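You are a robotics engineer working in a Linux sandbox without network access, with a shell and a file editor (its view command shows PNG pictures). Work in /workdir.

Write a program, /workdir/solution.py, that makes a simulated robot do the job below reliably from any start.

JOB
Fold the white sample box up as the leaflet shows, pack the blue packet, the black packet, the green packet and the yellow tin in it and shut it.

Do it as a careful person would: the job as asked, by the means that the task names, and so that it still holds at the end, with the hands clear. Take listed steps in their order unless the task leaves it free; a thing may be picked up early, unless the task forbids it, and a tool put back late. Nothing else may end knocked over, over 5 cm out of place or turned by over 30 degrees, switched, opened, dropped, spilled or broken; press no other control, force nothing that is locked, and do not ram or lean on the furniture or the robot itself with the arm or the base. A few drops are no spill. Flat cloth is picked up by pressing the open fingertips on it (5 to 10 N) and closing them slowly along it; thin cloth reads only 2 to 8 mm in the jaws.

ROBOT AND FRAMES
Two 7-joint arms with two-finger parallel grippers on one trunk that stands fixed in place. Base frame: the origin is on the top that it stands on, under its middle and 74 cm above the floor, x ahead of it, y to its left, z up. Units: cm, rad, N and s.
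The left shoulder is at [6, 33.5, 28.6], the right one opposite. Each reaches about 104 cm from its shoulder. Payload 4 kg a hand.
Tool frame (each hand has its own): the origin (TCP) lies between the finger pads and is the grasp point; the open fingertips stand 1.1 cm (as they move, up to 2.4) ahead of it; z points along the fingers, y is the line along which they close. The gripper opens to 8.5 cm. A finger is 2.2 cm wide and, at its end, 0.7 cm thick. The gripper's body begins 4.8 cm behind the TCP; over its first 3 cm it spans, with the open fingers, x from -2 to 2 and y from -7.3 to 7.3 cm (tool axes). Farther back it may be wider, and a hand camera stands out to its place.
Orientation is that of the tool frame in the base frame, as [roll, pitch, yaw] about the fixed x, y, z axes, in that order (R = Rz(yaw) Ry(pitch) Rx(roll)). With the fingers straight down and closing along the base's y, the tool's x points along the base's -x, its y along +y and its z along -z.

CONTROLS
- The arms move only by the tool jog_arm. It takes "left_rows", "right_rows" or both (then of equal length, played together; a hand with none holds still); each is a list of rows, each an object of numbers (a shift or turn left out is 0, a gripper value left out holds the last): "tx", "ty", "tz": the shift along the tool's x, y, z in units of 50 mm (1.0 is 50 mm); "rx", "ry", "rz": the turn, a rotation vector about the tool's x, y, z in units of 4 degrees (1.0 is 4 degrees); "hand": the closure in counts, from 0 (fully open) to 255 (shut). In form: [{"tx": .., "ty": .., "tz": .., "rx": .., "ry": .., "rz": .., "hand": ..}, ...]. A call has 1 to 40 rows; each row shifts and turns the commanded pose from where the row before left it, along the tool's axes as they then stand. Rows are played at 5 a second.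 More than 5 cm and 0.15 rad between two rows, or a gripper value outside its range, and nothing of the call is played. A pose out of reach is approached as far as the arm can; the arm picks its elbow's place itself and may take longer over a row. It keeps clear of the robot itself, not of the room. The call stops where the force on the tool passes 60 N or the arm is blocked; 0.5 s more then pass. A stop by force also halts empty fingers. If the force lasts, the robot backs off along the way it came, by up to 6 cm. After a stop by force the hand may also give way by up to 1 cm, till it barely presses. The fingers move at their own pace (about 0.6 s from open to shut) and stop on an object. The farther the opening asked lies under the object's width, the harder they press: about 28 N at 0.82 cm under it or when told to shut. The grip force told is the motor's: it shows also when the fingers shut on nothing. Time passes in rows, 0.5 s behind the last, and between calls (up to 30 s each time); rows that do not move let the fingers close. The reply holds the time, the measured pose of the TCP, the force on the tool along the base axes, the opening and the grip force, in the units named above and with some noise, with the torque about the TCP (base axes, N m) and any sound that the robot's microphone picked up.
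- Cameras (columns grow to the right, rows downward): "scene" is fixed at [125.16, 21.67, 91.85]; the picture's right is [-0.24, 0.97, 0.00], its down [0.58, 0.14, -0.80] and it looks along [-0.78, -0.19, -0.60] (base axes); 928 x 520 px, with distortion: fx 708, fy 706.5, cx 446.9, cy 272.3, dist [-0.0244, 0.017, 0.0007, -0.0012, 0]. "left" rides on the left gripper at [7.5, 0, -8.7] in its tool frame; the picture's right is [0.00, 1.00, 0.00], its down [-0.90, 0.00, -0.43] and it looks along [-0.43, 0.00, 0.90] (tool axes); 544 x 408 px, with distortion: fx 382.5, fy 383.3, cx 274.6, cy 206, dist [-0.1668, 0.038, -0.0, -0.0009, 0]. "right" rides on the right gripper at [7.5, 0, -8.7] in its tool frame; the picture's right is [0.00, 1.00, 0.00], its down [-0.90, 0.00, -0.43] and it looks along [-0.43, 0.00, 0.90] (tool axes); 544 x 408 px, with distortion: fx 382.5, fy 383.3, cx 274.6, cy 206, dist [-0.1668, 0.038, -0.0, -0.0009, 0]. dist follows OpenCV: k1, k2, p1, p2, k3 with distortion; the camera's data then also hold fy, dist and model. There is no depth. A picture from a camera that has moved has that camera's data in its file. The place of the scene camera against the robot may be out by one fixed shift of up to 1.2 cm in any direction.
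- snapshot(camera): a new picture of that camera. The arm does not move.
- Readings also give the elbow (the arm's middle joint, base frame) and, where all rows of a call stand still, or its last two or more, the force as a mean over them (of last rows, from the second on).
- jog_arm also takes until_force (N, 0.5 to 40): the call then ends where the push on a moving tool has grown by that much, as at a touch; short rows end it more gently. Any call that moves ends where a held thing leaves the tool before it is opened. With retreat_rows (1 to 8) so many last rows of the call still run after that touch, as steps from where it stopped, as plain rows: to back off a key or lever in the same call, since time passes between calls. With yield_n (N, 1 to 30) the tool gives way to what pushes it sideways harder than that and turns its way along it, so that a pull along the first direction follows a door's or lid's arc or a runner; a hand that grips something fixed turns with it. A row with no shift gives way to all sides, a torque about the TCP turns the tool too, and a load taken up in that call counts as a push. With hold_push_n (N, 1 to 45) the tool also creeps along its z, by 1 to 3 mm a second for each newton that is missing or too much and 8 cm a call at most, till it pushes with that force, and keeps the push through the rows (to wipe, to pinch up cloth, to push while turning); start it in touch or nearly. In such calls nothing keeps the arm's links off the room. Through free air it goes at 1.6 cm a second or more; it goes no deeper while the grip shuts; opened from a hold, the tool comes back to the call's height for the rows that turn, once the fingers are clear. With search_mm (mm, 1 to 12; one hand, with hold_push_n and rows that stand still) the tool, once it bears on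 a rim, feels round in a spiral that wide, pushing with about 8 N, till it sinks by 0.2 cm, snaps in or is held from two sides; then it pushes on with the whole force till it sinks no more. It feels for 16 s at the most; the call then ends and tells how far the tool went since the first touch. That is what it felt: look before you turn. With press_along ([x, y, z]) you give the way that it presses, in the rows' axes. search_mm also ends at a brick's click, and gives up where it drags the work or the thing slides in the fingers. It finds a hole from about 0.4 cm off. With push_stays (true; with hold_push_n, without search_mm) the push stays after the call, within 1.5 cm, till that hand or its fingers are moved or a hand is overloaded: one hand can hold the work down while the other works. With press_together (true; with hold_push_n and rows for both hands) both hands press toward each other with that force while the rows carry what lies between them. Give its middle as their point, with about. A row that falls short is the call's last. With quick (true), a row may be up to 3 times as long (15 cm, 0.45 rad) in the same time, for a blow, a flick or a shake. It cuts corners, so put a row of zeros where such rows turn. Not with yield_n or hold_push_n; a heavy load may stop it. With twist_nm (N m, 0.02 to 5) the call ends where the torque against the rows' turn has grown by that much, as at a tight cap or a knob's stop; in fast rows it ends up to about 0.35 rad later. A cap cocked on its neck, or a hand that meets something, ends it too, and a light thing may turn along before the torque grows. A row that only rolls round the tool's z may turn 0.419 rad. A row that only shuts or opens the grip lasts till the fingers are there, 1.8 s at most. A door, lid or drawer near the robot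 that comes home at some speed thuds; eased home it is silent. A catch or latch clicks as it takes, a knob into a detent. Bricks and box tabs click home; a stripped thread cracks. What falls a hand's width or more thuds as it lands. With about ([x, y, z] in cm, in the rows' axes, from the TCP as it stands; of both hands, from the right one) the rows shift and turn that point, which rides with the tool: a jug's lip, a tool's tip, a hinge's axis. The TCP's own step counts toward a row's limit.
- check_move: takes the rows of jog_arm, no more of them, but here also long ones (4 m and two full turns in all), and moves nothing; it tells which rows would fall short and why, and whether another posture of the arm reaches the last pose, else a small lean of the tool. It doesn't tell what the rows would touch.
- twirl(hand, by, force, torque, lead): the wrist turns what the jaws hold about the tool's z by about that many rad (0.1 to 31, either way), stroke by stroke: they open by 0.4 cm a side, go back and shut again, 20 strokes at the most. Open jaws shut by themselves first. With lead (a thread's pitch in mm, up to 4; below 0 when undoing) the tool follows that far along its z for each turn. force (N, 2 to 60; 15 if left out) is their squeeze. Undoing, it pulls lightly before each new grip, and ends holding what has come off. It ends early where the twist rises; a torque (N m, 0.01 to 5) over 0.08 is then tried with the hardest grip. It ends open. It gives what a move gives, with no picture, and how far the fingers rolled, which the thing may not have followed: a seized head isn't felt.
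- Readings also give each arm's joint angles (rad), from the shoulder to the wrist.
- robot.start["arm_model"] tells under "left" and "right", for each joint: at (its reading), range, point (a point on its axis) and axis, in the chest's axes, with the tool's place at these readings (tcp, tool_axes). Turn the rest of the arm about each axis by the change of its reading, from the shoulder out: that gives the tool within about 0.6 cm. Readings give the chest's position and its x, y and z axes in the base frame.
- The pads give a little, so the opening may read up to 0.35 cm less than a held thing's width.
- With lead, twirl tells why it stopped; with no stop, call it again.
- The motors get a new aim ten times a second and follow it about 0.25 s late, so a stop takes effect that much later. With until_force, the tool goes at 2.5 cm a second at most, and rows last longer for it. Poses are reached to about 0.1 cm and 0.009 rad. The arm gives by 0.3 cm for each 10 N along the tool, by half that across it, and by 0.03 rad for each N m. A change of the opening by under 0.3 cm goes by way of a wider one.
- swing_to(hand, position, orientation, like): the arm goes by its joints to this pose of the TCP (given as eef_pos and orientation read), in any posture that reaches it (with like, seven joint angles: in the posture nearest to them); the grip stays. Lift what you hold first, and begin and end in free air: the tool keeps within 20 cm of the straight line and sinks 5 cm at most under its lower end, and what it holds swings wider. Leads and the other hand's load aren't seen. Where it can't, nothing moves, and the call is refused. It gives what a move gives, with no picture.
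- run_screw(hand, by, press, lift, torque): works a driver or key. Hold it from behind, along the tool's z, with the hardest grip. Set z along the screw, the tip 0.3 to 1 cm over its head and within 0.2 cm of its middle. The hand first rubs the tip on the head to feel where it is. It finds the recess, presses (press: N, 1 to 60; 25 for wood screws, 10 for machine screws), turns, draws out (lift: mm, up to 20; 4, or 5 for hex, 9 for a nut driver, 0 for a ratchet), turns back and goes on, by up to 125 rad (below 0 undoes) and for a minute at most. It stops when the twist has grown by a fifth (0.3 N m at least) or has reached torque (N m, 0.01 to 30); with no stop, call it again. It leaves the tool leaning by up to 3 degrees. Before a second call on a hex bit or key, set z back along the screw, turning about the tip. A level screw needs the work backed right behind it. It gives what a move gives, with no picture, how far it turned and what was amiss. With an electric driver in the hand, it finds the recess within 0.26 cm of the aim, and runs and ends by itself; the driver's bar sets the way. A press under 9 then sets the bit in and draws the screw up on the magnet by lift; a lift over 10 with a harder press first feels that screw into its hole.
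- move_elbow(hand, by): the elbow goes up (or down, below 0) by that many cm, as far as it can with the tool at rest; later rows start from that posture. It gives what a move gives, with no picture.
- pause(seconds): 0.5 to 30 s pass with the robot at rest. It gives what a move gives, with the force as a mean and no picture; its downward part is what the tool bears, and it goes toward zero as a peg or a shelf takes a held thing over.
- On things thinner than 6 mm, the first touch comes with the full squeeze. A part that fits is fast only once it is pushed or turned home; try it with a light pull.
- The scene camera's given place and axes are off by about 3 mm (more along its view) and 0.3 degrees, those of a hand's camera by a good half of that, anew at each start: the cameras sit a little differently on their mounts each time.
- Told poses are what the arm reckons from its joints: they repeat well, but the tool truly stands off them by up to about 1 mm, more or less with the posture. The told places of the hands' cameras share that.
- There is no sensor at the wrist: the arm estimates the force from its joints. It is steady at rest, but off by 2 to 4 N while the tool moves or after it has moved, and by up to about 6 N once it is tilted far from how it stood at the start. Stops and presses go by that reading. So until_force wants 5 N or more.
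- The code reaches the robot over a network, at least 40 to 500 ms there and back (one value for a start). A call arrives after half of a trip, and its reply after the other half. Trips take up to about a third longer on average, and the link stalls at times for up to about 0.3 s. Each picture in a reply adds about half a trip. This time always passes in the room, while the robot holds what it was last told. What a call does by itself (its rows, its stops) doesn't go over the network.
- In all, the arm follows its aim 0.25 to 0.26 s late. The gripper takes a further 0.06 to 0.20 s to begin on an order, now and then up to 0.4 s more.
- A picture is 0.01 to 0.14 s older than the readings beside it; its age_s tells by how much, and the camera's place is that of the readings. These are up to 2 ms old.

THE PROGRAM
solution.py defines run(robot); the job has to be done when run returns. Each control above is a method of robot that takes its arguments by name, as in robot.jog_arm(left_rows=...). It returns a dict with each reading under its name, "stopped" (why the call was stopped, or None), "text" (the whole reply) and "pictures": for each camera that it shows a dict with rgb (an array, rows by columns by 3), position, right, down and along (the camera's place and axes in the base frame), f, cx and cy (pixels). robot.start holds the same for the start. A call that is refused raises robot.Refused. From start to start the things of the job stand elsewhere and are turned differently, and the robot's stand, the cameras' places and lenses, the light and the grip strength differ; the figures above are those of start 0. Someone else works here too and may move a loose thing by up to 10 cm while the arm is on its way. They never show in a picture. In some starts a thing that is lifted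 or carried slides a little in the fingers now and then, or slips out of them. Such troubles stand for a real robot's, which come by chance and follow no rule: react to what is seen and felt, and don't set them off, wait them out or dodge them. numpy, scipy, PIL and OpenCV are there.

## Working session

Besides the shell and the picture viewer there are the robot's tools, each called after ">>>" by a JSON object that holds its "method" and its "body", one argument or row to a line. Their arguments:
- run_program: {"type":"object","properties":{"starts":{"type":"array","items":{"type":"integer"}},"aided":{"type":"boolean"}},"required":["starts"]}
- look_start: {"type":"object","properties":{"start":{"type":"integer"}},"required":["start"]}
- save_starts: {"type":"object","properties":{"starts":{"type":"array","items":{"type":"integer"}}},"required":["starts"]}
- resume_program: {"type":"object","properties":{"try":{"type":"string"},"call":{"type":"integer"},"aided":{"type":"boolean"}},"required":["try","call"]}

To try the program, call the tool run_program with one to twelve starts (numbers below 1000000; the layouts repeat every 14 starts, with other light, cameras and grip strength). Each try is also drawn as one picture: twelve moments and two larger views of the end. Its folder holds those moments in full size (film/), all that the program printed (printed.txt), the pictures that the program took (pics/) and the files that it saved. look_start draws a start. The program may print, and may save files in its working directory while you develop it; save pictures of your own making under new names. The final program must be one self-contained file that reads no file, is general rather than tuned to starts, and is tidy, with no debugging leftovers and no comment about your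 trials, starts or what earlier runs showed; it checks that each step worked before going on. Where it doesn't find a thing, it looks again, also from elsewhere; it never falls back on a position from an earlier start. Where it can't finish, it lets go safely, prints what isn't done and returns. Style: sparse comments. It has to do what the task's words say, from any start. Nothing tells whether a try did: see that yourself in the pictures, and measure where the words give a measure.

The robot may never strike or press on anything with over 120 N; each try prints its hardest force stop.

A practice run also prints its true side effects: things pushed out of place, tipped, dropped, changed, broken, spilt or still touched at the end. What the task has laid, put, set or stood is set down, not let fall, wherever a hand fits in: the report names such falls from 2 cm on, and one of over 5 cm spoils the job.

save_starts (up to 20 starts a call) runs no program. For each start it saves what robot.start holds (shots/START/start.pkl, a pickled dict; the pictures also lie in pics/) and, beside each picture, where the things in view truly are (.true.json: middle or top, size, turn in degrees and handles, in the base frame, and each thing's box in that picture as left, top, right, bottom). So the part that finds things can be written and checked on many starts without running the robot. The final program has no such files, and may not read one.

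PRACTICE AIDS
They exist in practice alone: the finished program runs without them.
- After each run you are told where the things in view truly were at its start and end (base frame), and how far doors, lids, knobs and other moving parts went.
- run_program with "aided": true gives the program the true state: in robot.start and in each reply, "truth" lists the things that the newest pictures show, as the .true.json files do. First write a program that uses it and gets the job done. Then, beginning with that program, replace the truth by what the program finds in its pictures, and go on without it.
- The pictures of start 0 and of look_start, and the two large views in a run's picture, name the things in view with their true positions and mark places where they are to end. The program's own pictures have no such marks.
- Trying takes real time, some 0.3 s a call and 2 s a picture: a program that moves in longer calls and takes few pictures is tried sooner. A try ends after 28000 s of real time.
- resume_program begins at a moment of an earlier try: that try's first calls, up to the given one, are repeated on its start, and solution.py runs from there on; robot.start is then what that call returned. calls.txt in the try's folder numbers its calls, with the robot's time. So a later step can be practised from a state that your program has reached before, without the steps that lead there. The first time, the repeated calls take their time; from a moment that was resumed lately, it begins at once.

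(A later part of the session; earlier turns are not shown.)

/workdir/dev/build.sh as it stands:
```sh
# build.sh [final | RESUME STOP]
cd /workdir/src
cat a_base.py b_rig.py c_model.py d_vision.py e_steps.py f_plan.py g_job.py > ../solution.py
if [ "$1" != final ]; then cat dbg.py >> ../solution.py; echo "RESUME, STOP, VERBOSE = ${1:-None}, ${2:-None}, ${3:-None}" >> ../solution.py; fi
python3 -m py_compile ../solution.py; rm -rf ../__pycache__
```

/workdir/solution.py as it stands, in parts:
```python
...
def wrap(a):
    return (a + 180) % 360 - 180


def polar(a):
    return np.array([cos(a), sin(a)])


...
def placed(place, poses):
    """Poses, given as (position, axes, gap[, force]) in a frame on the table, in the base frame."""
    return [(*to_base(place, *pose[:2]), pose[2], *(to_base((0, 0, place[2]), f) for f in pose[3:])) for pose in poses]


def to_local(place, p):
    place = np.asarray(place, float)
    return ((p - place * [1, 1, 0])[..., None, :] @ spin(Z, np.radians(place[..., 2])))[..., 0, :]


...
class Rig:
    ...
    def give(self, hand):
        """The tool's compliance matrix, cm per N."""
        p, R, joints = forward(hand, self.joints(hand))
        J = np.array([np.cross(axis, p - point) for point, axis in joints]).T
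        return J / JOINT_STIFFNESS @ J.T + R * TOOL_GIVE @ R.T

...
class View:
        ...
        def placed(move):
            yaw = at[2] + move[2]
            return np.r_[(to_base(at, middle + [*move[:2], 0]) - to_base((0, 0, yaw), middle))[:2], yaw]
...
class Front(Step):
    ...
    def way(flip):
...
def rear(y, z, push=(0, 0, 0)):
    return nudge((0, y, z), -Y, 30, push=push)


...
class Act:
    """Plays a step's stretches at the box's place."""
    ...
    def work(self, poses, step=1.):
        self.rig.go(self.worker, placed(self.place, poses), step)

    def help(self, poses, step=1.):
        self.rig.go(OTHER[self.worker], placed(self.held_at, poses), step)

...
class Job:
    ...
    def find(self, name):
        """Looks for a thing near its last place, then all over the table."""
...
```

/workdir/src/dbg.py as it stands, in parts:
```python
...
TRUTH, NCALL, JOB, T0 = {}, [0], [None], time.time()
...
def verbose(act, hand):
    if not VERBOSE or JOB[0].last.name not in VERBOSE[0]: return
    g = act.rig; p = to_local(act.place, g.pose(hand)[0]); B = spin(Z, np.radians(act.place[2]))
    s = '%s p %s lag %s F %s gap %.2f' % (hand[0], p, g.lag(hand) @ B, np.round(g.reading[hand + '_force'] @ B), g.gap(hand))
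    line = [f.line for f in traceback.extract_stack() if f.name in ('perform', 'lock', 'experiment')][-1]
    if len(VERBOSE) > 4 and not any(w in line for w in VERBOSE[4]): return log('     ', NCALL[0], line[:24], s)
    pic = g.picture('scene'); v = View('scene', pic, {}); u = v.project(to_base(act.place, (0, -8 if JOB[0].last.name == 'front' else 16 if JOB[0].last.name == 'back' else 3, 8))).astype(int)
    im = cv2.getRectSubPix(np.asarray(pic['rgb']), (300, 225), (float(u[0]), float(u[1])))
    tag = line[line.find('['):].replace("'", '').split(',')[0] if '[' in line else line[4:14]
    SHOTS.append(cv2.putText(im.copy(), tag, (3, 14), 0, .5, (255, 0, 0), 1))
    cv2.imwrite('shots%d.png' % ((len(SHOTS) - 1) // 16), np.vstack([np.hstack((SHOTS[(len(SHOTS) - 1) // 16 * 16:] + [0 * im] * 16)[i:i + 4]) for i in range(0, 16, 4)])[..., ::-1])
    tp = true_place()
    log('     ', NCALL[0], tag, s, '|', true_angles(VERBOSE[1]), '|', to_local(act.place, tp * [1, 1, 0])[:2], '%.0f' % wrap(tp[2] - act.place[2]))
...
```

```bash
cd /workdir; sh dev/build.sh "'/workdir/runs/061_start158/state452.pkl'" None "(('lid',),('side','ear'),1)"; ls runs/061_start158 | head -80; sed -n 445,495p runs/061_start158/calls.txt | cut -c1-160
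```

```text
calls.txt
film
film.png
log.txt
look029.pkl
look054.pkl
look073.pkl
look082.pkl
look101.pkl
look121.pkl
look141.pkl
look160.pkl
look169.pkl
look200.pkl
look218.pkl
look233.pkl
look250.pkl
look269.pkl
look299.pkl
look316.pkl
look325.pkl
look356.pkl
look366.pkl
look387.pkl
look400.pkl
look412.pkl
look424.pkl
look436.pkl
look452.pkl
look483.pkl
look491.pkl
look522.pkl
look530.pkl
look562.pkl
look572.pkl
look602.pkl
look610.pkl
look642.pkl
look650.pkl
look680.pkl
look688.pkl
look709.pkl
look742.pkl
pics
printed.txt
solution.py
state035.pkl
state044.pkl
state054.pkl
state073.pkl
state082.pkl
state092.pkl
state101.pkl
state121.pkl
state141.pkl
state160.pkl
state169.pkl
state181.pkl
state191.pkl
state200.pkl
state218.pkl
state233.pkl
state250.pkl
state259.pkl
state269.pkl
state299.pkl
state316.pkl
state325.pkl
state356.pkl
state366.pkl
state387.pkl
state400.pkl
state412.pkl
state424.pkl
state436.pkl
state452.pkl
state491.pkl
state530.pkl
state572.pkl
state610.pkl
445 1253.5 s jog_arm
446 1259.7 s jog_arm
447 1262.3 s pause
448 1267.1 s jog_arm
449 1268.7 s jog_arm
450 1269.9 s jog_arm
451 1274.4 s jog_arm
452 1274.5 s snapshot
453 1281.0 s jog_arm
454 1282.1 s move_elbow
455 1282.2 s snapshot
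456 1283.3 s jog_arm
457 1286.7 s jog_arm
458 1287.5 s jog_arm
459 1291.1 s jog_arm
460 1292.9 s jog_arm
461 1298.9 s jog_arm
462 1301.5 s pause
463 1302.5 s jog_arm
464 1307.5 s jog_arm
465 1310.6 s jog_arm
466 1312.4 s jog_arm
467 1314.0 s jog_arm
468 1315.8 s jog_arm
469 1317.8 s jog_arm
470 1321.5 s jog_arm
471 1326.5 s jog_arm
472 1329.3 s jog_arm
473 1332.3 s jog_arm
474 1335.9 s pause
475 1338.5 s jog_arm
476 1339.7 s jog_arm
477 1341.5 s jog_arm
478 1342.9 s jog_arm
479 1344.0 s jog_arm
480 1350.7 s jog_arm
481 1350.8 s snapshot
482 1356.0 s jog_arm
483 1356.0 s snapshot
484 1359.4 s pause
485 1360.5 s jog_arm
486 1361.8 s jog_arm
487 1364.5 s jog_arm
488 1367.4 s jog_arm
489 1367.5 s snapshot
490 1372.7 s jog_arm
491 1372.8 s snapshot
492 1379.9 s jog_arm
493 1381.0 s move_elbow
494 1381.1 s snapshot
495 1382.2 s jog_arm
```

>>> {"method": "resume_program", "body": {
  "try": "061_start158",
  "call": 452,
  "aided": true
}}

```text
start 158: the program ran to its end; ended at 1368 s after 51 calls; force stops 0; side effects: none; picture: runs/062_start158/film.png
truly, at the start (base frame, cm): white sample box middle [23.4, -28.4, 0.2], turned 43.0 degrees; blue packet middle [43.9, -49.1, 1.0], turned -65.0 degrees; white sample box inside top [23.3, -28.2, 0.3], turned 43.0 degrees; black packet middle [36.5, -51.3, 0.9], turned -43.0 degrees; green packet middle [45.0, -19.1, 1.0], turned 74.0 degrees; yellow tin middle [25.6, -57.4, 0.9], turned 0.0 degrees; white sample box right front ear middle [38.6, -28.1, 0.2], turned to -0.0 degrees (shut 90.0, open 0.0); leaflet middle [27.0, 8.3, 13.3], turned -55.0 degrees; white sample box inner wall middle [34.4, -40.0, 0.2], turned to -0.0 degrees (shut 90.0, open 0.0); white sample box wall top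 middle [32.4, -37.9, 0.2], turned to -0.0 degrees (shut 90.0, open 0.0); white sample box front wall middle [30.4, -35.8, 0.2], turned to -0.0 degrees (shut 90.0, open 0.0); white sample box right side middle [31.6, -20.7, 0.2], turned to -0.0 degrees (shut 90.0, open 0.0); white sample box right back ear middle [24.5, -13.3, 0.2], turned to 0.0 degrees (shut 90.0, open 0.0); white sample box right lid wing middle [16.9, -6.7, 0.2], turned to 0.0 degrees (shut 90.0, open 0.0); white sample box back wall middle [16.4, -20.9, 0.2], turned to -0.0 degrees (shut 90.0, open 0.0); white sample box left side middle [15.3, -36.1, 0.2], turned to 0.0 degrees (shut 90.0, open 0.0)
truly, at the end (base frame, cm): white sample box middle [45.5, -23.0, 0.2], turned 156.0 degrees; white sample box inside top [45.4, -23.1, 0.3], turned 156.0 degrees; green packet middle [43.7, -18.7, 1.3], turned -114.0 degrees; white sample box back wall middle [42.3, -30.1, 2.7], turned to 87.6 degrees (shut 90.0, open 0.0); white sample box lid middle [45.2, -23.6, 5.2], turned to 93.0 degrees (shut 90.0, open 0.0); white sample box right back ear middle [37.2, -27.3, 2.7], turned to 89.5 degrees (shut 90.0, open 0.0); white sample box left lid wing middle [52.7, -26.7, 3.2], turned to 94.1 degrees (shut 90.0, open 0.0); white sample box left side middle [53.4, -26.6, 2.7], turned to 89.4 degrees (shut 90.0, open 0.0); white sample box right lid wing middle [38.0, -20.0, 3.2], turned to 93.8 degrees (shut 90.0, open 0.0); white sample box right side middle [37.6, -19.4, 2.7], turned to 89.4 degrees (shut 90.0, open 0.0); white sample box wall top middle [48.5, -16.3, 5.3], turned to 82.6 degrees (shut 90.0, open 0.0); white sample box lid flap middle [48.2, -17.1, 3.0], turned to 86.7 degrees (shut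 90.0, open 0.0); white sample box inner wall middle [48.4, -16.6, 2.8], turned to 96.5 degrees (shut 90.0, open 0.0); white sample box front wall middle [48.7, -16.0, 2.7], turned to 89.5 degrees (shut 90.0, open 0.0); white sample box right front ear middle [43.3, -13.9, 2.7], turned to 89.6 degrees (shut 90.0, open 0.0)
truly, parts that move: white sample box right front ear turns from 90 (shut) to 0 (open) degrees: -0 at the start, -27.9 to 157.3 on the way, 89.6 at the end; white sample box inner wall turns from 90 (shut) to 0 (open) degrees: -0 at the start, -0 to 121.1 on the way, 96.5 at the end; white sample box wall top turns from 90 (shut) to 0 (open) degrees: -0 at the start, -0.9 to 86.2 on the way, 82.6 at the end; white sample box front wall turns from 90 (shut) to 0 (open) degrees: -0 at the start, -0.4 to 90.6 on the way, 89.5 at the end; white sample box right side turns from 90 (shut) to 0 (open) degrees: -0 at the start, -0 to 146.5 on the way, 89.4 at the end; white sample box right back ear turns from 90 (shut) to 0 (open) degrees: 0 at the start, -27.9 to 154 on the way, 89.5 at the end; white sample box right lid wing turns from 90 (shut) to 0 (open) degrees: 0 at the start, 0 to 170.2 on the way, 93.8 at the end; white sample box back wall turns from 90 (shut) to 0 (open) degrees: -0 at the start, -0.4 to 90.5 on the way, 87.6 at the end
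```

```bash
cd /workdir; cut -c1-230 runs/062_start158/log.txt
```

```text
[452 1274s 927r] FOLD lid right 0 0
      461 [pinch]) l p [ 0.08 -7.37  5.05] lag [-0.08  0.04 -0.04] F [ 0. -1.  2.] gap 0.95 | fw=90 iw=96 llwng=96 lf=58 rlwng=95 wt=84 | [-0.09  0.  ] 0
      463 [up] r p [0.05 9.38 8.89] lag [-0.05 -0.    0.07] F [-2.  3.  3.] gap 8.50 | bw=87 fw=90 iw=96 llwng=96 l=6 lf=58 rlwng=95 wt=84 | [-0.18 -0.04] 0
      466 [wait]) r p [ 0.09 10.93  8.71] lag [-0.09  0.04  0.05] F [-2. -0.  2.] gap 8.50 | bw=79 fw=90 iw=96 llwng=96 l=4 lf=58 rlwng=95 wt=84 | [-0.18 -0.04] 0
      468 [let_go] l p [  0.06 -14.15   7.99] lag [-0.06  0.05  0.06] F [-1. -0. -0.] gap 8.48 | bw=78 fw=90 iw=96 llwng=96 l=5 lf=58 rlwng=95 wt=83 | [-0.18 -0.04] 0
      470 [stop] l p [ 0.09 -8.95  3.02] lag [-0.09  0.    0.03] F [-0. -0. -0.] gap 8.48 | bw=78 fw=90 iw=96 llwng=96 l=5 lf=58 rlwng=95 wt=83 | [-0.18 -0.04] 0
      472 [start] r p [0.04 8.06 8.96] lag [-0.   -0.15  0.  ] F [-2.  5.  3.] gap 8.50 | bw=90 fw=90 iw=96 llwng=96 l=15 lf=58 rlwng=95 wt=83 | [-0.15 -0.35] 0
      474 [duck] l p [ 0.16 -9.41  2.73] lag [-0.16  0.09  0.13] F [ 1. -4. -2.] gap 8.48 | bw=90 fw=90 iw=96 llwng=96 l=21 lf=58 rlwng=95 wt=83 | [-0.1  -0.22] 0
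      476 [tip] r p [0.04 6.35 7.44] lag [ 0.02 -0.07 -0.17] F [-1.  4.  7.] gap 8.50 | bw=90 fw=90 iw=96 llwng=96 l=61 lf=58 rlwng=95 wt=83 | [-0.18 -0.04] 0
      478 [pin] r p [0.07 8.02 6.64] lag [ 0.1   0.22 -0.96] F [-1. -1. 24.] gap 8.50 | bw=84 fw=90 iw=96 llwng=96 l=67 lf=58 rlwng=95 wt=83 | [-0.18 -0.04] 0
      480 [reach] l p [ 0.1  -8.75 13.41] lag [-0.1   0.02  0.08] F [ 2. -0. -0.] gap 8.48 | bw=84 fw=90 iw=96 llwng=96 l=67 lf=58 rlwng=95 wt=83 | [-0.18 -0.04] 0
      482 [tuck] l p [ 0.04 -7.8   6.67] lag [-0.04  0.02  0.08] F [-1. -1.  0.] gap 8.50 | bw=86 fw=90 iw=96 llwng=94 l=80 lf=93 rlwng=94 wt=83 | [-0.09  0.  ] 0
      484 [over] l p [ 0.13 -4.23 11.96] lag [-0.13  0.04 -0.01] F [-0. -1. -0.] gap 8.48 | bw=86 fw=90 iw=96 llwng=94 l=79 lf=93 rlwng=94 wt=83 | [-0.09  0.  ] 0
      486 [press] l p [ 0.05 -4.14  6.37] lag [-0.05  0.04  0.03] F [ 1. -1.  2.] gap 8.50 | bw=88 fw=90 iw=96 llwng=94 l=93 lf=87 rlwng=94 wt=83 | [-0.09  0.  ] 0
      490 [leave] r p [-0.   10.51  9.36] lag [ 0.   -0.03 -0.  ] F [-1. -1. -0.] gap 8.50 | bw=88 fw=90 iw=96 llwng=94 l=93 lf=87 rlwng=94 wt=83 | [-0.09  0.  ] 0
      492 [leave][:1] l p [ 0.06 -4.16  7.21] lag [-0.06  0.06  0.04] F [ 1. -1. -0.] gap 8.48 | bw=88 fw=90 iw=96 llwng=94 l=93 lf=87 rlwng=94 wt=83 | [-0.09  0.  ] 0
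      494 [leave][1:] l p [ 0.06 -4.16 11.1 ] lag [-0.06  0.06 -0.05] F [ 0.  0. -0.] gap 8.48 | bw=88 fw=90 iw=96 llwng=94 l=93 lf=87 rlwng=94 wt=83 | [-0.09  0.  ] 0
   look at [ 45.6 -23.1 155.1] err [-0.22  0.1 ] -0.9 m0.98 n2 lid=91 | bw=88 fw=90 iw=96 llwng=94 l=93 lf=87 rlwng=94 wt=83
## The box is folded, packed and shut.
END 1031r bw=88 fw=90 iw=96 lbe=90 llwng=94 ls=89 l=93 lf=87 rbe=90 rfe=90 rlwng=94 rs=89 wt=83
```

View /workdir/runs/062_start158/shots0.png

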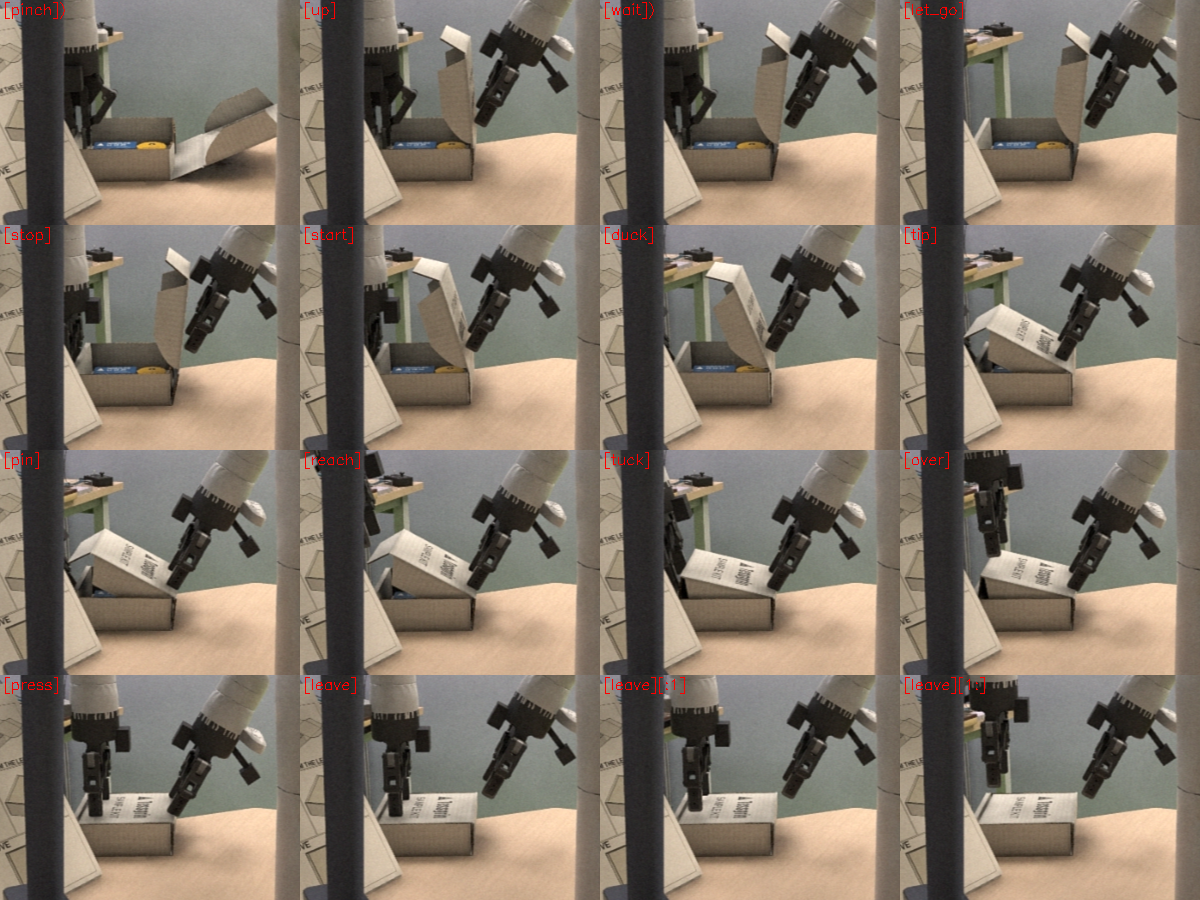

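```bash
cd /workdir; sh dev/build.sh "'/workdir/runs/061_start158/state452.pkl'" None "(('lid',),('side','ear'),1,(0,0,0),('tuck','over','press','leave'))"
```

```text
(no output)
```

>>> {"method": "resume_program", "body": {
  "try": "061_start158",
  "call": 452,
  "aided": true
}}

```text
start 158: the program crashed; ended at 1326 s after 20 calls; force stops 0; side effects: kit box back is still touched; kit box lid is still touched; kit box flap is still touched; picture: runs/063_start158/film.png
truly, at the start (base frame, cm): white sample box middle [23.4, -28.4, 0.2], turned 43.0 degrees; blue packet middle [43.9, -49.1, 1.0], turned -65.0 degrees; white sample box inside top [23.3, -28.2, 0.3], turned 43.0 degrees; black packet middle [36.5, -51.3, 0.9], turned -43.0 degrees; green packet middle [45.0, -19.1, 1.0], turned 74.0 degrees; yellow tin middle [25.6, -57.4, 0.9], turned 0.0 degrees; white sample box right front ear middle [38.6, -28.1, 0.2], turned to -0.0 degrees (shut 90.0, open 0.0); leaflet middle [27.0, 8.3, 13.3], turned -55.0 degrees; white sample box inner wall middle [34.4, -40.0, 0.2], turned to -0.0 degrees (shut 90.0, open 0.0); white sample box wall top middle [32.4, -37.9, 0.2], turned to -0.0 degrees (shut 90.0, open 0.0); white sample box front wall middle [30.4, -35.8, 0.2], turned to -0.0 degrees (shut 90.0, open 0.0); white sample box right side middle [31.6, -20.7, 0.2], turned to -0.0 degrees (shut 90.0, open 0.0); white sample box right back ear middle [24.5, -13.3, 0.2], turned to 0.0 degrees (shut 90.0, open 0.0); white sample box right lid wing middle [16.9, -6.7, 0.2], turned to 0.0 degrees (shut 90.0, open 0.0); white sample box back wall middle [16.4, -20.9, 0.2], turned to -0.0 degrees (shut 90.0, open 0.0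); white sample box left side middle [15.3, -36.1, 0.2], turned to 0.0 degrees (shut 90.0, open 0.0)
truly, at the end (base frame, cm): white sample box middle [45.5, -23.0, 0.1], turned 156.0 degrees; white sample box lid flap middle [48.1, -17.2, 6.2], turned to 95.3 degrees (shut 90.0, open 0.0); white sample box back wall middle [42.3, -30.1, 2.7], turned to 88.5 degrees (shut 90.0, open 0.0); white sample box inner wall middle [48.3, -16.7, 2.8], turned to 96.8 degrees (shut 90.0, open 0.0); white sample box right back ear middle [37.1, -27.4, 2.7], turned to 89.5 degrees (shut 90.0, open 0.0); white sample box lid middle [45.1, -23.8, 6.7], turned to 79.4 degrees (shut 90.0, open 0.0); white sample box right lid wing middle [38.1, -19.8, 4.9], turned to 95.3 degrees (shut 90.0, open 0.0); white sample box left lid wing middle [52.7, -26.4, 4.9], turned to 95.7 degrees (shut 90.0, open 0.0); white sample box right side middle [37.5, -19.5, 2.7], turned to 89.0 degrees (shut 90.0, open 0.0); white sample box left side middle [53.4, -26.6, 2.7], turned to 89.0 degrees (shut 90.0, open 0.0); leaflet middle [27.0, 8.3, 13.3], turned -55.0 degrees
truly, parts that move: white sample box right front ear turns from 90 (shut) to 0 (open) degrees: -0 at the start, -0 to 89.6 on the way, 89.6 at the end; white sample box inner wall turns from 90 (shut) to 0 (open) degrees: -0 at the start, -0 to 96.8 on the way, 96.8 at the end; white sample box wall top turns from 90 (shut) to 0 (open) degrees: -0 at the start, -0 to 84.2 on the way, 82.3 at the end; white sample box front wall turns from 90 (shut) to 0 (open) degrees: -0 at the start, -0 to 89.5 on the way, 89.5 at the end; white sample box right side turns from 90 (shut) to 0 (open) degrees: -0 at the start, -0 to 89 on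 the way, 89 at the end; white sample box right back ear turns from 90 (shut) to 0 (open) degrees: 0 at the start, 0 to 90.1 on the way, 89.5 at the end; white sample box right lid wing turns from 90 (shut) to 0 (open) degrees: 0 at the start, 0 to 95.3 on the way, 95.3 at the end; white sample box back wall turns from 90 (shut) to 0 (open) degrees: -0 at the start, -0 to 90.5 on the way, 88.5 at the end
Traceback (most recent call last):
  File "solution.py", line 2176, in run
    try: _run(robot)
         ~~~~^^^^^^^
  File "solution.py", line 2053, in run
    job.run()
    ~~~~~~~^^
  File "solution.py", line 2042, in run
    done = upset and self.take_stock() or self.advance()
                                          ~~~~~~~~~~~~^^
  File "solution.py", line 2167, in adv
    return _adv(self)
  File "solution.py", line 2096, in g
    r = f(self, *a, **k)
  File "solution.py", line 2007, in advance
    if self.pack(choice.step.name) if isinstance(choice.step, Pack) else self.fold(choice):
                                                                         ~~~~~~~~~^^^^^^^^
  File "solution.py", line 2096, in g
    r = f(self, *a, **k)
  File "solution.py", line 1969, in fold
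    step.perform(Act(self.rig, choice, *self.box), choice.work)
    ~~~~~~~~~~~~^^^^^^^^^^^^^^^^^^^^^^^^^^^^^^^^^^^^^^^^^^^^^^^
  File "solution.py", line 1264, in perform
    act.help(other['tuck'], .4)
    ~~~~~~~~^^^^^^^^^^^^^^^^^^^
  File "solution.py", line 2097, in g
    if after: after(self, r, *a, **k)
              ~~~~~^^^^^^^^^^^^^^^^^^
  File "solution.py", line 2143, in <lambda>
    wrapm(Act, 'help', None, lambda a, r, *k: verbose(a, OTHER[a.worker]))
                                              ~~~~~~~^^^^^^^^^^^^^^^^^^^^
  File "solution.py", line 2141, in verbose
    log('     ', NCALL[0], tag, s, '|', true_angles(VERBOSE[1]), '|', to_local(act.place, tp * [1, 1, 0])[:2], '%.0f' % wrap(tp[2] - act.place[2]))
                                                                                          ~~~^~~~~~~~~~~
TypeError: can't multiply sequence by non-int of type 'NoneType'
```

```bash
cd /workdir; cut -c1-230 runs/063_start158/log.txt
```

```text
[452 1274s 1r] FOLD lid right 0 0
      460 act.help(other['pinch']) l p [-0.04 -7.37  4.98] lag [0.04 0.04 0.03] F [-0. -1.  0.] gap 0.95
      461 act.work(way['up'], 1.2) r p [-0.04  9.39  8.85] lag [ 0.04 -0.02  0.11] F [-1.  1.  2.] gap 8.50
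      463 act.work(way['wait']) r p [ 0.04 10.93  8.66] lag [-0.04  0.05  0.1 ] F [-1. -1.  2.] gap 8.50
      464 act.help(other['let_go'] l p [  0.03 -14.06   7.92] lag [-0.03 -0.04  0.13] F [-0. -0. -1.] gap 8.48
      465 act.help(other['stop'],  l p [-0.07 -8.94  2.95] lag [ 0.07 -0.01  0.1 ] F [-0. -2.  0.] gap 8.48
      466 act.work(way['start'], . r p [-0.07  8.05  8.96] lag [ 0.12 -0.14  0.  ] F [-1.  7.  3.] gap 8.50
      467 act.help(other['duck'],  l p [-0.08 -9.3   2.8 ] lag [ 0.08 -0.02  0.06] F [ 1. -3. -2.] gap 8.48
      468 act.work(way['tip'], .6) r p [-0.06  6.31  7.44] lag [ 0.12 -0.02 -0.17] F [1. 3. 9.] gap 8.50
      469 act.work(way['pin'], .4) r p [-0.    8.04  6.44] lag [ 0.18  0.2  -0.76] F [-1. -2. 20.] gap 8.50
      470 act.help(other['reach'], l p [-0.03 -8.73 13.41] lag [0.03 0.   0.08] F [ 1.  0. -0.] gap 8.48
Traceback (most recent call last):
  File "solution.py", line 2176, in run
    try: _run(robot)
         ~~~~^^^^^^^
  File "solution.py", line 2053, in run
    job.run()
    ~~~~~~~^^
  File "solution.py", line 2042, in run
    done = upset and self.take_stock() or self.advance()
                                          ~~~~~~~~~~~~^^
  File "solution.py", line 2167, in adv
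    return _adv(self)
  File "solution.py", line 2096, in g
    r = f(self, *a, **k)
  File "solution.py", line 2007, in advance
    if self.pack(choice.step.name) if isinstance(choice.step, Pack) else self.fold(choice):
                                                                         ~~~~~~~~~^^^^^^^^
  File "solution.py", line 2096, in g
    r = f(self, *a, **k)
  File "solution.py", line 1969, in fold
    step.perform(Act(self.rig, choice, *self.box), choice.work)
    ~~~~~~~~~~~~^^^^^^^^^^^^^^^^^^^^^^^^^^^^^^^^^^^^^^^^^^^^^^^
  File "solution.py", line 1264, in perform
    act.help(other['tuck'], .4)
    ~~~~~~~~^^^^^^^^^^^^^^^^^^^
  File "solution.py", line 2097, in g
    if after: after(self, r, *a, **k)
              ~~~~~^^^^^^^^^^^^^^^^^^
  File "solution.py", line 2143, in <lambda>
    wrapm(Act, 'help', None, lambda a, r, *k: verbose(a, OTHER[a.worker]))
                                              ~~~~~~~^^^^^^^^^^^^^^^^^^^^
  File "solution.py", line 2141, in verbose
    log('     ', NCALL[0], tag, s, '|', true_angles(VERBOSE[1]), '|', to_local(act.place, tp * [1, 1, 0])[:2], '%.0f' % wrap(tp[2] - act.place[2]))
                                                                                          ~~~^~~~~~~~~~~
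TypeError: can't multiply sequence by non-int of type 'NoneType'
```

```bash
cd /workdir; python3 - <<'E'
s=open('src/dbg.py').read()
s=s.replace("to_local(act.place, tp * [1, 1, 0])[:2], '%.0f' % wrap(tp[2] - act.place[2]))","*(() if tp is None else (to_local(act.place, tp * [1, 1, 0])[:2], '%.0f' % wrap(tp[2] - act.place[2]))))")
open('src/dbg.py','w').write(s)
E
sh dev/build.sh "'/workdir/runs/061_start158/state452.pkl'" None "(('lid',),('side','ear'),1)"
cat >> solution.py <<'E'
def experiment(self, choice):
    self.last = choice.step; act = Act(self.rig, choice, *self.box); way, other = choice.work, choice.helper
    verbose(act, 'right'); verbose(act, 'left')
    for k in range(3): act.help(other['reach'][k:k+1], 2)
    for k in range(5): act.help(other['tuck'][k:k+1], .4)
    for k in range(3): act.help(other['over'][k:k+1], 1.2)
    act.help(other['press'], .5)
    self.groups = []
    return False
Job.fold = experiment
E
```

```text
(no output)
```

>>> {"method": "resume_program", "body": {
  "try": "061_start158",
  "call": 469,
  "aided": true
}}

```text
start 158: the program ran to its end; ended at 1362 s after 38 calls; force stops 0; side effects: none; picture: runs/064_start158/film.png
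truly, at the start (base frame, cm): white sample box middle [23.4, -28.4, 0.2], turned 43.0 degrees; blue packet middle [43.9, -49.1, 1.0], turned -65.0 degrees; white sample box inside top [23.3, -28.2, 0.3], turned 43.0 degrees; black packet middle [36.5, -51.3, 0.9], turned -43.0 degrees; green packet middle [45.0, -19.1, 1.0], turned 74.0 degrees; yellow tin middle [25.6, -57.4, 0.9], turned 0.0 degrees; white sample box right front ear middle [38.6, -28.1, 0.2], turned to -0.0 degrees (shut 90.0, open 0.0); leaflet middle [27.0, 8.3, 13.3], turned -55.0 degrees; white sample box inner wall middle [34.4, -40.0, 0.2], turned to -0.0 degrees (shut 90.0, open 0.0); white sample box wall top middle [32.4, -37.9, 0.2], turned to -0.0 degrees (shut 90.0, open 0.0); white sample box front wall middle [30.4, -35.8, 0.2], turned to -0.0 degrees (shut 90.0, open 0.0); white sample box right side middle [31.6, -20.7, 0.2], turned to -0.0 degrees (shut 90.0, open 0.0); white sample box right back ear middle [24.5, -13.3, 0.2], turned to 0.0 degrees (shut 90.0, open 0.0); white sample box right lid wing middle [16.9, -6.7, 0.2], turned to 0.0 degrees (shut 90.0, open 0.0); white sample box back wall middle [16.4, -20.9, 0.2], turned to -0.0 degrees (shut 90.0, open 0.0); white sample box left side middle [15.3, -36.1, 0.2], turned to 0.0 degrees (shut 90.0, open 0.0)
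truly, at the end (base frame, cm): white sample box middle [44.8, -24.4, 0.2], turned 155.0 degrees; blue packet middle [48.4, -23.6, 1.3], turned -114.0 degrees; green packet middle [43.1, -20.1, 1.3], turned -115.0 degrees; yellow tin middle [45.3, -29.0, 1.2], turned -115.0 degrees; white sample box lid flap middle [42.8, -29.0, 19.1], turned to 35.8 degrees (shut 90.0, open 0.0); white sample box lid middle [41.2, -32.4, 11.0], turned to 55.6 degrees (shut 90.0, open 0.0); white sample box left lid wing middle [49.3, -33.9, 10.7], turned to 94.1 degrees (shut 90.0, open 0.0); white sample box right lid wing middle [34.7, -27.2, 10.7], turned to 93.8 degrees (shut 90.0, open 0.0); white sample box left back ear middle [47.1, -33.6, 2.7], turned to 86.5 degrees (shut 90.0, open 0.0); white sample box back wall middle [41.0, -32.8, 2.2], turned to 51.2 degrees (shut 90.0, open 0.0); white sample box right back ear middle [36.4, -28.8, 2.7], turned to 86.5 degrees (shut 90.0, open 0.0); white sample box left side middle [52.8, -28.0, 2.7], turned to 89.1 degrees (shut 90.0, open 0.0); white sample box right side middle [36.9, -20.8, 2.7], turned to 89.1 degrees (shut 90.0, open 0.0); white sample box wall top middle [47.9, -17.7, 5.3], turned to 81.9 degrees (shut 90.0, open 0.0); white sample box inner wall middle [47.7, -18.0, 2.8], turned to 97.2 degrees (shut 90.0, open 0.0); white sample box front wall middle [48.0, -17.4, 2.7], turned to 89.5 degrees (shut 90.0, open 0.0)
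truly, parts that move: white sample box right front ear turns from 90 (shut) to 0 (open) degrees: -0 at the start, -0 to 90.9 on the way, 89.6 at the end; white sample box inner wall turns from 90 (shut) to 0 (open) degrees: -0 at the start, -0 to 97.2 on the way, 97.2 at the end; white sample box wall top turns from 90 (shut) to 0 (open) degrees: -0 at the start, -0 to 84.1 on the way, 81.9 at the end; white sample box front wall turns from 90 (shut) to 0 (open) degrees: -0 at the start, -0 to 90.7 on the way, 89.5 at the end; white sample box right side turns from 90 (shut) to 0 (open) degrees: -0 at the start, -0 to 89.1 on the way, 89.1 at the end; white sample box right back ear turns from 90 (shut) to 0 (open) degrees: 0 at the start, 0 to 90.1 on the way, 86.5 at the end; white sample box right lid wing turns from 90 (shut) to 0 (open) degrees: 0 at the start, 0 to 95.3 on the way, 93.8 at the end; white sample box back wall turns from 90 (shut) to 0 (open) degrees: -0 at the start, -0 to 90.5 on the way, 51.2 at the end
```

```bash
cd /workdir; cut -c1-230 runs/064_start158/log.txt
```

```text
      453 ose(act, ' r p [0.04 8.08 6.9 ] lag [0. 0. 0.] F [ 1.  1. 35.] gap 8.50 | bw=87 fw=90 iw=97 l=87 lf=46 wt=82 | [-0.16  0.41] 0
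      454 ose(act, ' l p [ 0.08 -9.22  2.89] lag [0. 0. 0.] F [ 2.  0. -0.] gap 8.48 | bw=87 fw=90 iw=97 l=87 lf=46 wt=82 | [-0.16  0.41] 0
      456 [reach][k:k+1] l p [  0.04 -13.47   4.4 ] lag [-0.04 -0.01 -0.04] F [-0.  1. -0.] gap 8.48 | bw=87 fw=90 iw=97 l=87 lf=46 wt=82 | [-0.2  0.5] 0
      458 [reach][k:k+1] l p [  0.04 -13.32  14.73] lag [-0.04 -0.02 -0.  ] F [ 1.  0. -1.] gap 8.48 | bw=87 fw=90 iw=97 llwng=95 l=87 lf=46 rlwng=94 wt=82 | [-0.21  0.5 ] -1
      460 [reach][k:k+1] l p [-0.01 -8.75 13.45] lag [0.01 0.02 0.04] F [ 1.  0. -1.] gap 8.48 | bw=87 fw=90 iw=97 llwng=95 l=87 lf=45 rlwng=94 wt=82 | [-0.21  0.5 ] -1
      462 [tuck][k:k+1] l p [-0.01 -8.11 12.24] lag [ 0.01  0.08 -0.05] F [ 1.  1. -0.] gap 8.48 | bw=87 fw=90 iw=97 llwng=95 l=87 lf=45 rlwng=94 wt=82 | [-0.21  0.5 ] -1
      464 [tuck][k:k+1] l p [-0.03 -8.01 10.57] lag [ 0.03  0.1  -0.02] F [-0. -0.  0.] gap 8.48 | bw=87 fw=90 iw=97 llwng=95 l=87 lf=45 rlwng=94 wt=82 | [-0.26  0.37] -1
      466 [tuck][k:k+1] l p [-0.12 -8.3   9.62] lag [ 0.12  0.79 -0.41] F [  3. -10.   6.] gap 8.50 | bw=87 fw=91 iw=97 llwng=95 l=87 lf=49 rlwng=94 wt=82 | [-0.26  0.37] -1
      468 [tuck][k:k+1] l p [-0.24 -8.53  8.25] lag [ 0.24  0.98 -0.29] F [  2. -10.   5.] gap 8.50 | bw=87 fw=91 iw=97 llwng=95 l=87 lf=50 rlwng=94 wt=82 | [-0.34  0.55] -1
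      470 [tuck][k:k+1] l p [-0.18 -8.73  6.98] lag [ 0.18  0.95 -0.23] F [  1. -11.   4.] gap 8.50 | bw=87 fw=91 iw=97 llwng=95 l=86 lf=51 rlwng=94 wt=82 | [-0.33  0.78] -1
      472 [over][k:k+1] l p [ 0.03 -9.43  7.66] lag [-0.03  0.09  0.07] F [ 1. -1.  0.] gap 8.48 | bw=87 fw=90 iw=97 llwng=95 l=87 lf=46 rlwng=94 wt=82 | [-0.28  0.91] -1
      474 [over][k:k+1] l p [-0.01 -9.37 11.86] lag [ 0.01  0.11 -0.02] F [ 0. -1.  0.] gap 8.48 | bw=87 fw=90 iw=97 llwng=95 l=87 lf=46 rlwng=94 wt=82 | [-0.28  0.91] -1
      476 [over][k:k+1] l p [ 0.02 -4.34 11.9 ] lag [-0.02  0.15  0.05] F [ 0. -1. -0.] gap 8.48 | bw=87 fw=90 iw=97 llwng=95 l=87 lf=46 rlwng=94 wt=82 | [-0.23  1.04] -1
      478 [press] l p [-0.06 -4.28  6.92] lag [ 0.06  0.18 -0.52] F [ 0. -1.  8.] gap 8.50 | bw=87 fw=90 iw=97 llwng=95 l=91 lf=9 rlwng=94 wt=82 | [-0.27  1.13] 0
## The box is folded, packed and shut.
END 91r bw=87 fw=90 iw=97 lbe=89 lfe=90 llwng=95 l=91 lf=9 rbe=89 rfe=90 rlwng=94 wt=82
```

```bash
cd /workdir; grep -c "FOLD lid" runs/0[3-6]*/log.txt | grep -v ":0\|:1$"; grep -l "FOLD lid" runs/0[3-6]*/log.txt | wc -l
cat > dev/exp1.py <<'E'
def experiment(self, choice):
    self.last = choice.step; act = Act(self.rig, choice, *self.box); way, other = choice.work, choice.helper
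    verbose(act, 'right')
    a, b = way['tip'][-1], way['pin'][0]
    self.rig.aim['right'] = (lambda w: (w[0] + self.rig.give('right') @ w[3], w[1]))(placed(self.place, [a])[0])
    for u in np.linspace(0, 1, 7)[1:]: act.work([(a[0] + (b[0] - a[0]) * u, a[1], a[2], a[3] + (b[3] - a[3]) * u)], .4)
    act.work(way['pin'][1:], .4)
    self.groups = []
    return False
Job.fold = experiment
Job.withdraw = lambda j: 0
E
sh dev/build.sh "'/workdir/runs/061_start158/state452.pkl'" None "(('lid',),('side','ear'),1)"; cat dev/exp1.py >> solution.py
```

```text
runs/040_start10/log.txt:4
runs/040_start4/log.txt:4
runs/040_start7/log.txt:4
runs/042_start2/log.txt:2
runs/043_start0/log.txt:2
runs/043_start1/log.txt:2
runs/043_start3/log.txt:2
runs/043_start6/log.txt:2
runs/044_start4/log.txt:2
runs/049_start10/log.txt:2
runs/049_start13/log.txt:2
runs/049_start7/log.txt:2
runs/049_start9/log.txt:2
runs/051_start120/log.txt:2
runs/051_start124/log.txt:2
runs/058_start140/log.txt:2
runs/058_start152/log.txt:2
runs/061_start158/log.txt:7
runs/061_start165/log.txt:2
39
```

>>> {"method": "resume_program", "body": {
  "try": "061_start158",
  "call": 468,
  "aided": true
}}

```text
start 158: the program ran to its end; ended at 1324 s after 15 calls; force stops 0; side effects: kit box lid is still touched; picture: runs/065_start158/film.png
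truly, at the start (base frame, cm): white sample box middle [23.4, -28.4, 0.2], turned 43.0 degrees; blue packet middle [43.9, -49.1, 1.0], turned -65.0 degrees; white sample box inside top [23.3, -28.2, 0.3], turned 43.0 degrees; black packet middle [36.5, -51.3, 0.9], turned -43.0 degrees; green packet middle [45.0, -19.1, 1.0], turned 74.0 degrees; yellow tin middle [25.6, -57.4, 0.9], turned 0.0 degrees; white sample box right front ear middle [38.6, -28.1, 0.2], turned to -0.0 degrees (shut 90.0, open 0.0); leaflet middle [27.0, 8.3, 13.3], turned -55.0 degrees; white sample box inner wall middle [34.4, -40.0, 0.2], turned to -0.0 degrees (shut 90.0, open 0.0); white sample box wall top middle [32.4, -37.9, 0.2], turned to -0.0 degrees (shut 90.0, open 0.0); white sample box front wall middle [30.4, -35.8, 0.2], turned to -0.0 degrees (shut 90.0, open 0.0); white sample box right side middle [31.6, -20.7, 0.2], turned to -0.0 degrees (shut 90.0, open 0.0); white sample box right back ear middle [24.5, -13.3, 0.2], turned to 0.0 degrees (shut 90.0, open 0.0); white sample box right lid wing middle [16.9, -6.7, 0.2], turned to 0.0 degrees (shut 90.0, open 0.0); white sample box back wall middle [16.4, -20.9, 0.2], turned to -0.0 degrees (shut 90.0, open 0.0); white sample box left side middle [15.3, -36.1, 0.2], turned to 0.0 degrees (shut 90.0, open 0.0)
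truly, at the end (base frame, cm): white sample box middle [45.3, -23.4, 2.2], turned 156.0 degrees; white sample box back wall middle [41.9, -30.9, 2.6], turned to 87.0 degrees (shut 90.0, open 0.0); white sample box front wall middle [48.0, -17.3, 6.8], turned to 89.5 degrees (shut 90.0, open 0.0); white sample box lid middle [44.3, -25.6, 7.5], turned to 87.6 degrees (shut 90.0, open 0.0); white sample box inner wall middle [47.7, -18.0, 6.7], turned to 97.0 degrees (shut 90.0, open 0.0); white sample box lid flap middle [47.9, -17.7, 9.3], turned to 42.2 degrees (shut 90.0, open 0.0); white sample box wall top middle [47.6, -18.3, 9.1], turned to 82.1 degrees (shut 90.0, open 0.0); white sample box right lid wing middle [37.4, -21.3, 5.8], turned to 94.1 degrees (shut 90.0, open 0.0); white sample box left lid wing middle [52.1, -28.0, 5.8], turned to 94.5 degrees (shut 90.0, open 0.0); white sample box right side middle [37.1, -20.5, 4.7], turned to 89.0 degrees (shut 90.0, open 0.0); white sample box left side middle [52.9, -27.7, 4.7], turned to 89.0 degrees (shut 90.0, open 0.0); leaflet middle [27.0, 8.3, 13.3], turned -55.0 degrees
truly, parts that move: white sample box right front ear turns from 90 (shut) to 0 (open) degrees: -0 at the start, -0 to 90 on the way, 89.6 at the end; white sample box inner wall turns from 90 (shut) to 0 (open) degrees: -0 at the start, -0 to 97 on the way, 97 at the end; white sample box wall top turns from 90 (shut) to 0 (open) degrees: -0 at the start, -0 to 84.1 on the way, 82.1 at the end; white sample box front wall turns from 90 (shut) to 0 (open) degrees: -0 at the start, -0 to 90.5 on the way, 89.5 at the end; white sample box right side turns from 90 (shut) to 0 (open) degrees: -0 at the start, -0 to 89 on the way, 89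 at the end; white sample box right back ear turns from 90 (shut) to 0 (open) degrees: 0 at the start, 0 to 90.1 on the way, 89.4 at the end; white sample box right lid wing turns from 90 (shut) to 0 (open) degrees: 0 at the start, 0 to 95.3 on the way, 94.1 at the end; white sample box back wall turns from 90 (shut) to 0 (open) degrees: -0 at the start, -0 to 90.5 on the way, 87 at the end
```

```bash
cd /workdir; cut -c1-230 runs/065_start158/log.txt
```

```text
      453 ose(act, ' r p [-0.02  6.27  7.5 ] lag [0. 0. 0.] F [ 0.  2. 12.] gap 8.50 | bw=90 fw=90 iw=97 l=61 lf=58 wt=82 | [-0.13  0.1 ] 0
      455 [1:]: act.work([(a[0] + (b[0] - a[0]) * u r p [-0.01  6.42  7.33] lag [ 0.07  0.19 -0.27] F [-0. -1. 13.] gap 8.50 | bw=88 fw=90 iw=97 l=71 lf=58 wt=82 | [-0.13  0.1 ] 0
      457 [1:]: act.work([(a[0] + (b[0] - a[0]) * u r p [0.   6.61 7.22] lag [ 0.07  0.31 -0.38] F [-1. -3. 12.] gap 8.50 | bw=86 fw=90 iw=97 l=78 lf=58 wt=82 | [-0.13  0.1 ] 0
      459 [1:]: act.work([(a[0] + (b[0] - a[0]) * u r p [-0.01  6.86  7.16] lag [ 0.09  0.38 -0.53] F [-1. -4. 16.] gap 8.50 | bw=86 fw=90 iw=97 l=80 lf=58 wt=82 | [-0.08  0.23] 0
      461 [1:]: act.work([(a[0] + (b[0] - a[0]) * u r p [0.01 7.23 7.07] lag [ 0.08  0.33 -0.65] F [-1. -3. 18.] gap 8.50 | bw=87 fw=90 iw=97 l=85 lf=56 wt=82 | [-0.12  0.32] 0
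      463 [1:]: act.work([(a[0] + (b[0] - a[0]) * u r p [-0.01  7.59  7.03] lag [ 0.1   0.3  -0.82] F [-0. -2. 25.] gap 8.50 | bw=87 fw=90 iw=97 l=86 lf=50 wt=82 | [-0.07  0.45] 0
      465 [1:]: act.work([(a[0] + (b[0] - a[0]) * u r p [-0.02  8.01  7.  ] lag [ 0.12  0.19 -1.  ] F [ 1.  1. 27.] gap 8.50 | bw=87 fw=90 iw=97 l=87 lf=48 wt=82 | [-0.11  0.54] 0
      467 [pin][1:] r p [-0.02  8.02  6.96] lag [ 0.19  0.21 -1.27] F [ 0.  2. 34.] gap 8.50 | bw=87 fw=90 iw=97 l=88 lf=42 wt=82 | [-0.11  0.54] 0
## The box is folded, packed and shut.
END 51r bw=87 fw=90 iw=97 lbe=89 lfe=90 l=88 lf=42 rbe=89 rfe=90 wt=82
```

```bash
cd /workdir; python3 - <<'E'
s=open('src/dbg.py').read()
s=s.replace("'%.0f' % wrap(tp[2] - act.place[2]))))","'%.0f z%.1f' % (wrap(tp[2] - act.place[2]), TRUTH['inside']['top'][2]))))")
s=s.replace("tag = line[line.find('['):].replace(\"'\", '').split(',')[0] if '[' in line else line[4:14]","tag = (line[line.find('['):].replace(\"'\", '').split(',')[0] if '[' in line else line[4:14])[:10]")
open('src/dbg.py','w').write(s)
E
cat > dev/exp1.py <<'E'
def experiment(self, choice):
    self.last = choice.step; act = Act(self.rig, choice, *self.box); way, other = choice.work, choice.helper
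    def on_lid(a, s): return [7.66, 5.26] + s * polar(90 + a) + .15 * polar(a)
    a = way['tip'][-1]
    self.rig.aim['right'] = (lambda w: (w[0] + self.rig.give('right') @ w[3], w[1]))(placed(self.place, [a])[0])
    for a, s, fy, fz in ((42, 3.2, 3, 0), (38, 2.2, 3, 0), (38, 1.4, 3, 1), (50, 1.3, 4, 7), (60, 1.2, 3, 13)):
        act.work([rear(*on_lid(a, s), -fy * Y - fz * Z)], .4)
    act.help(other['reach'], 2)
    for k in range(5): act.help(other['tuck'][k:k+1], .4)
    act.help(other['over'], 1.2)
    act.help(other['press'], .5)
    self.groups = []
    return False
Job.fold = experiment
Job.withdraw = lambda j: 0
E
sh dev/build.sh "'/workdir/runs/061_start158/state452.pkl'" None "(('lid',),('side','ear','front','top','inner'),1)"; cat dev/exp1.py >> solution.py
```

```text
(no output)
```

>>> {"method": "resume_program", "body": {
  "try": "061_start158",
  "call": 468,
  "aided": true
}}

```text
start 158: the program ran to its end; ended at 1342 s after 26 calls; force stops 0; side effects: kit box back is still touched; kit box lid is still touched; picture: runs/066_start158/film.png
truly, at the start (base frame, cm): white sample box middle [23.4, -28.4, 0.2], turned 43.0 degrees; blue packet middle [43.9, -49.1, 1.0], turned -65.0 degrees; white sample box inside top [23.3, -28.2, 0.3], turned 43.0 degrees; black packet middle [36.5, -51.3, 0.9], turned -43.0 degrees; green packet middle [45.0, -19.1, 1.0], turned 74.0 degrees; yellow tin middle [25.6, -57.4, 0.9], turned 0.0 degrees; white sample box right front ear middle [38.6, -28.1, 0.2], turned to -0.0 degrees (shut 90.0, open 0.0); leaflet middle [27.0, 8.3, 13.3], turned -55.0 degrees; white sample box inner wall middle [34.4, -40.0, 0.2], turned to -0.0 degrees (shut 90.0, open 0.0); white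 sample box wall top middle [32.4, -37.9, 0.2], turned to -0.0 degrees (shut 90.0, open 0.0); white sample box front wall middle [30.4, -35.8, 0.2], turned to -0.0 degrees (shut 90.0, open 0.0); white sample box right side middle [31.6, -20.7, 0.2], turned to -0.0 degrees (shut 90.0, open 0.0); white sample box right back ear middle [24.5, -13.3, 0.2], turned to 0.0 degrees (shut 90.0, open 0.0); white sample box right lid wing middle [16.9, -6.7, 0.2], turned to 0.0 degrees (shut 90.0, open 0.0); white sample box back wall middle [16.4, -20.9, 0.2], turned to -0.0 degrees (shut 90.0, open 0.0); white sample box left side middle [15.3, -36.1, 0.2], turned to 0.0 degrees (shut 90.0, open 0.0)
truly, at the end (base frame, cm): white sample box middle [45.4, -23.1, 0.1], turned 156.0 degrees; white sample box lid flap middle [48.0, -17.4, 7.2], turned to 89.9 degrees (shut 90.0, open 0.0); white sample box back wall middle [42.2, -30.2, 2.7], turned to 85.8 degrees (shut 90.0, open 0.0); white sample box wall top middle [48.5, -16.4, 5.2], turned to 94.1 degrees (shut 90.0, open 0.0); white sample box lid middle [44.9, -24.1, 7.2], turned to 77.9 degrees (shut 90.0, open 0.0); white sample box right back ear middle [37.1, -27.4, 2.7], turned to 89.3 degrees (shut 90.0, open 0.0); white sample box left back ear middle [47.7, -32.2, 2.7], turned to 89.3 degrees (shut 90.0, open 0.0); white sample box inner wall middle [48.3, -16.7, 2.7], turned to 86.4 degrees (shut 90.0, open 0.0); white sample box front wall middle [48.6, -16.1, 2.7], turned to 89.4 degrees (shut 90.0, open 0.0); white sample box left lid wing middle [52.6, -26.7, 5.5], turned to 95.6 degrees (shut 90.0, open 0.0); white sample box right lid wing middle [38.0, -20.1, 5.5], turned to 95.2 degrees (shut 90.0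, open 0.0); white sample box left side middle [53.3, -26.7, 2.7], turned to 89.4 degrees (shut 90.0, open 0.0); white sample box right side middle [37.5, -19.5, 2.7], turned to 89.4 degrees (shut 90.0, open 0.0); leaflet middle [27.0, 8.3, 13.3], turned -55.0 degrees
truly, parts that move: white sample box right front ear turns from 90 (shut) to 0 (open) degrees: -0 at the start, -0 to -0 on the way, -0 at the end; white sample box inner wall turns from 90 (shut) to 0 (open) degrees: -0 at the start, -0 to 97 on the way, 86.4 at the end; white sample box wall top turns from 90 (shut) to 0 (open) degrees: -0 at the start, -0 to 94.1 on the way, 94.1 at the end; white sample box front wall turns from 90 (shut) to 0 (open) degrees: -0 at the start, -0 to 89.5 on the way, 89.4 at the end; white sample box right side turns from 90 (shut) to 0 (open) degrees: -0 at the start, -0 to 89.4 on the way, 89.4 at the end; white sample box right back ear turns from 90 (shut) to 0 (open) degrees: 0 at the start, 0 to 90.1 on the way, 89.3 at the end; white sample box right lid wing turns from 90 (shut) to 0 (open) degrees: 0 at the start, 0 to 95.3 on the way, 95.2 at the end; white sample box back wall turns from 90 (shut) to 0 (open) degrees: -0 at the start, -0 to 90.5 on the way, 85.8 at the end
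```

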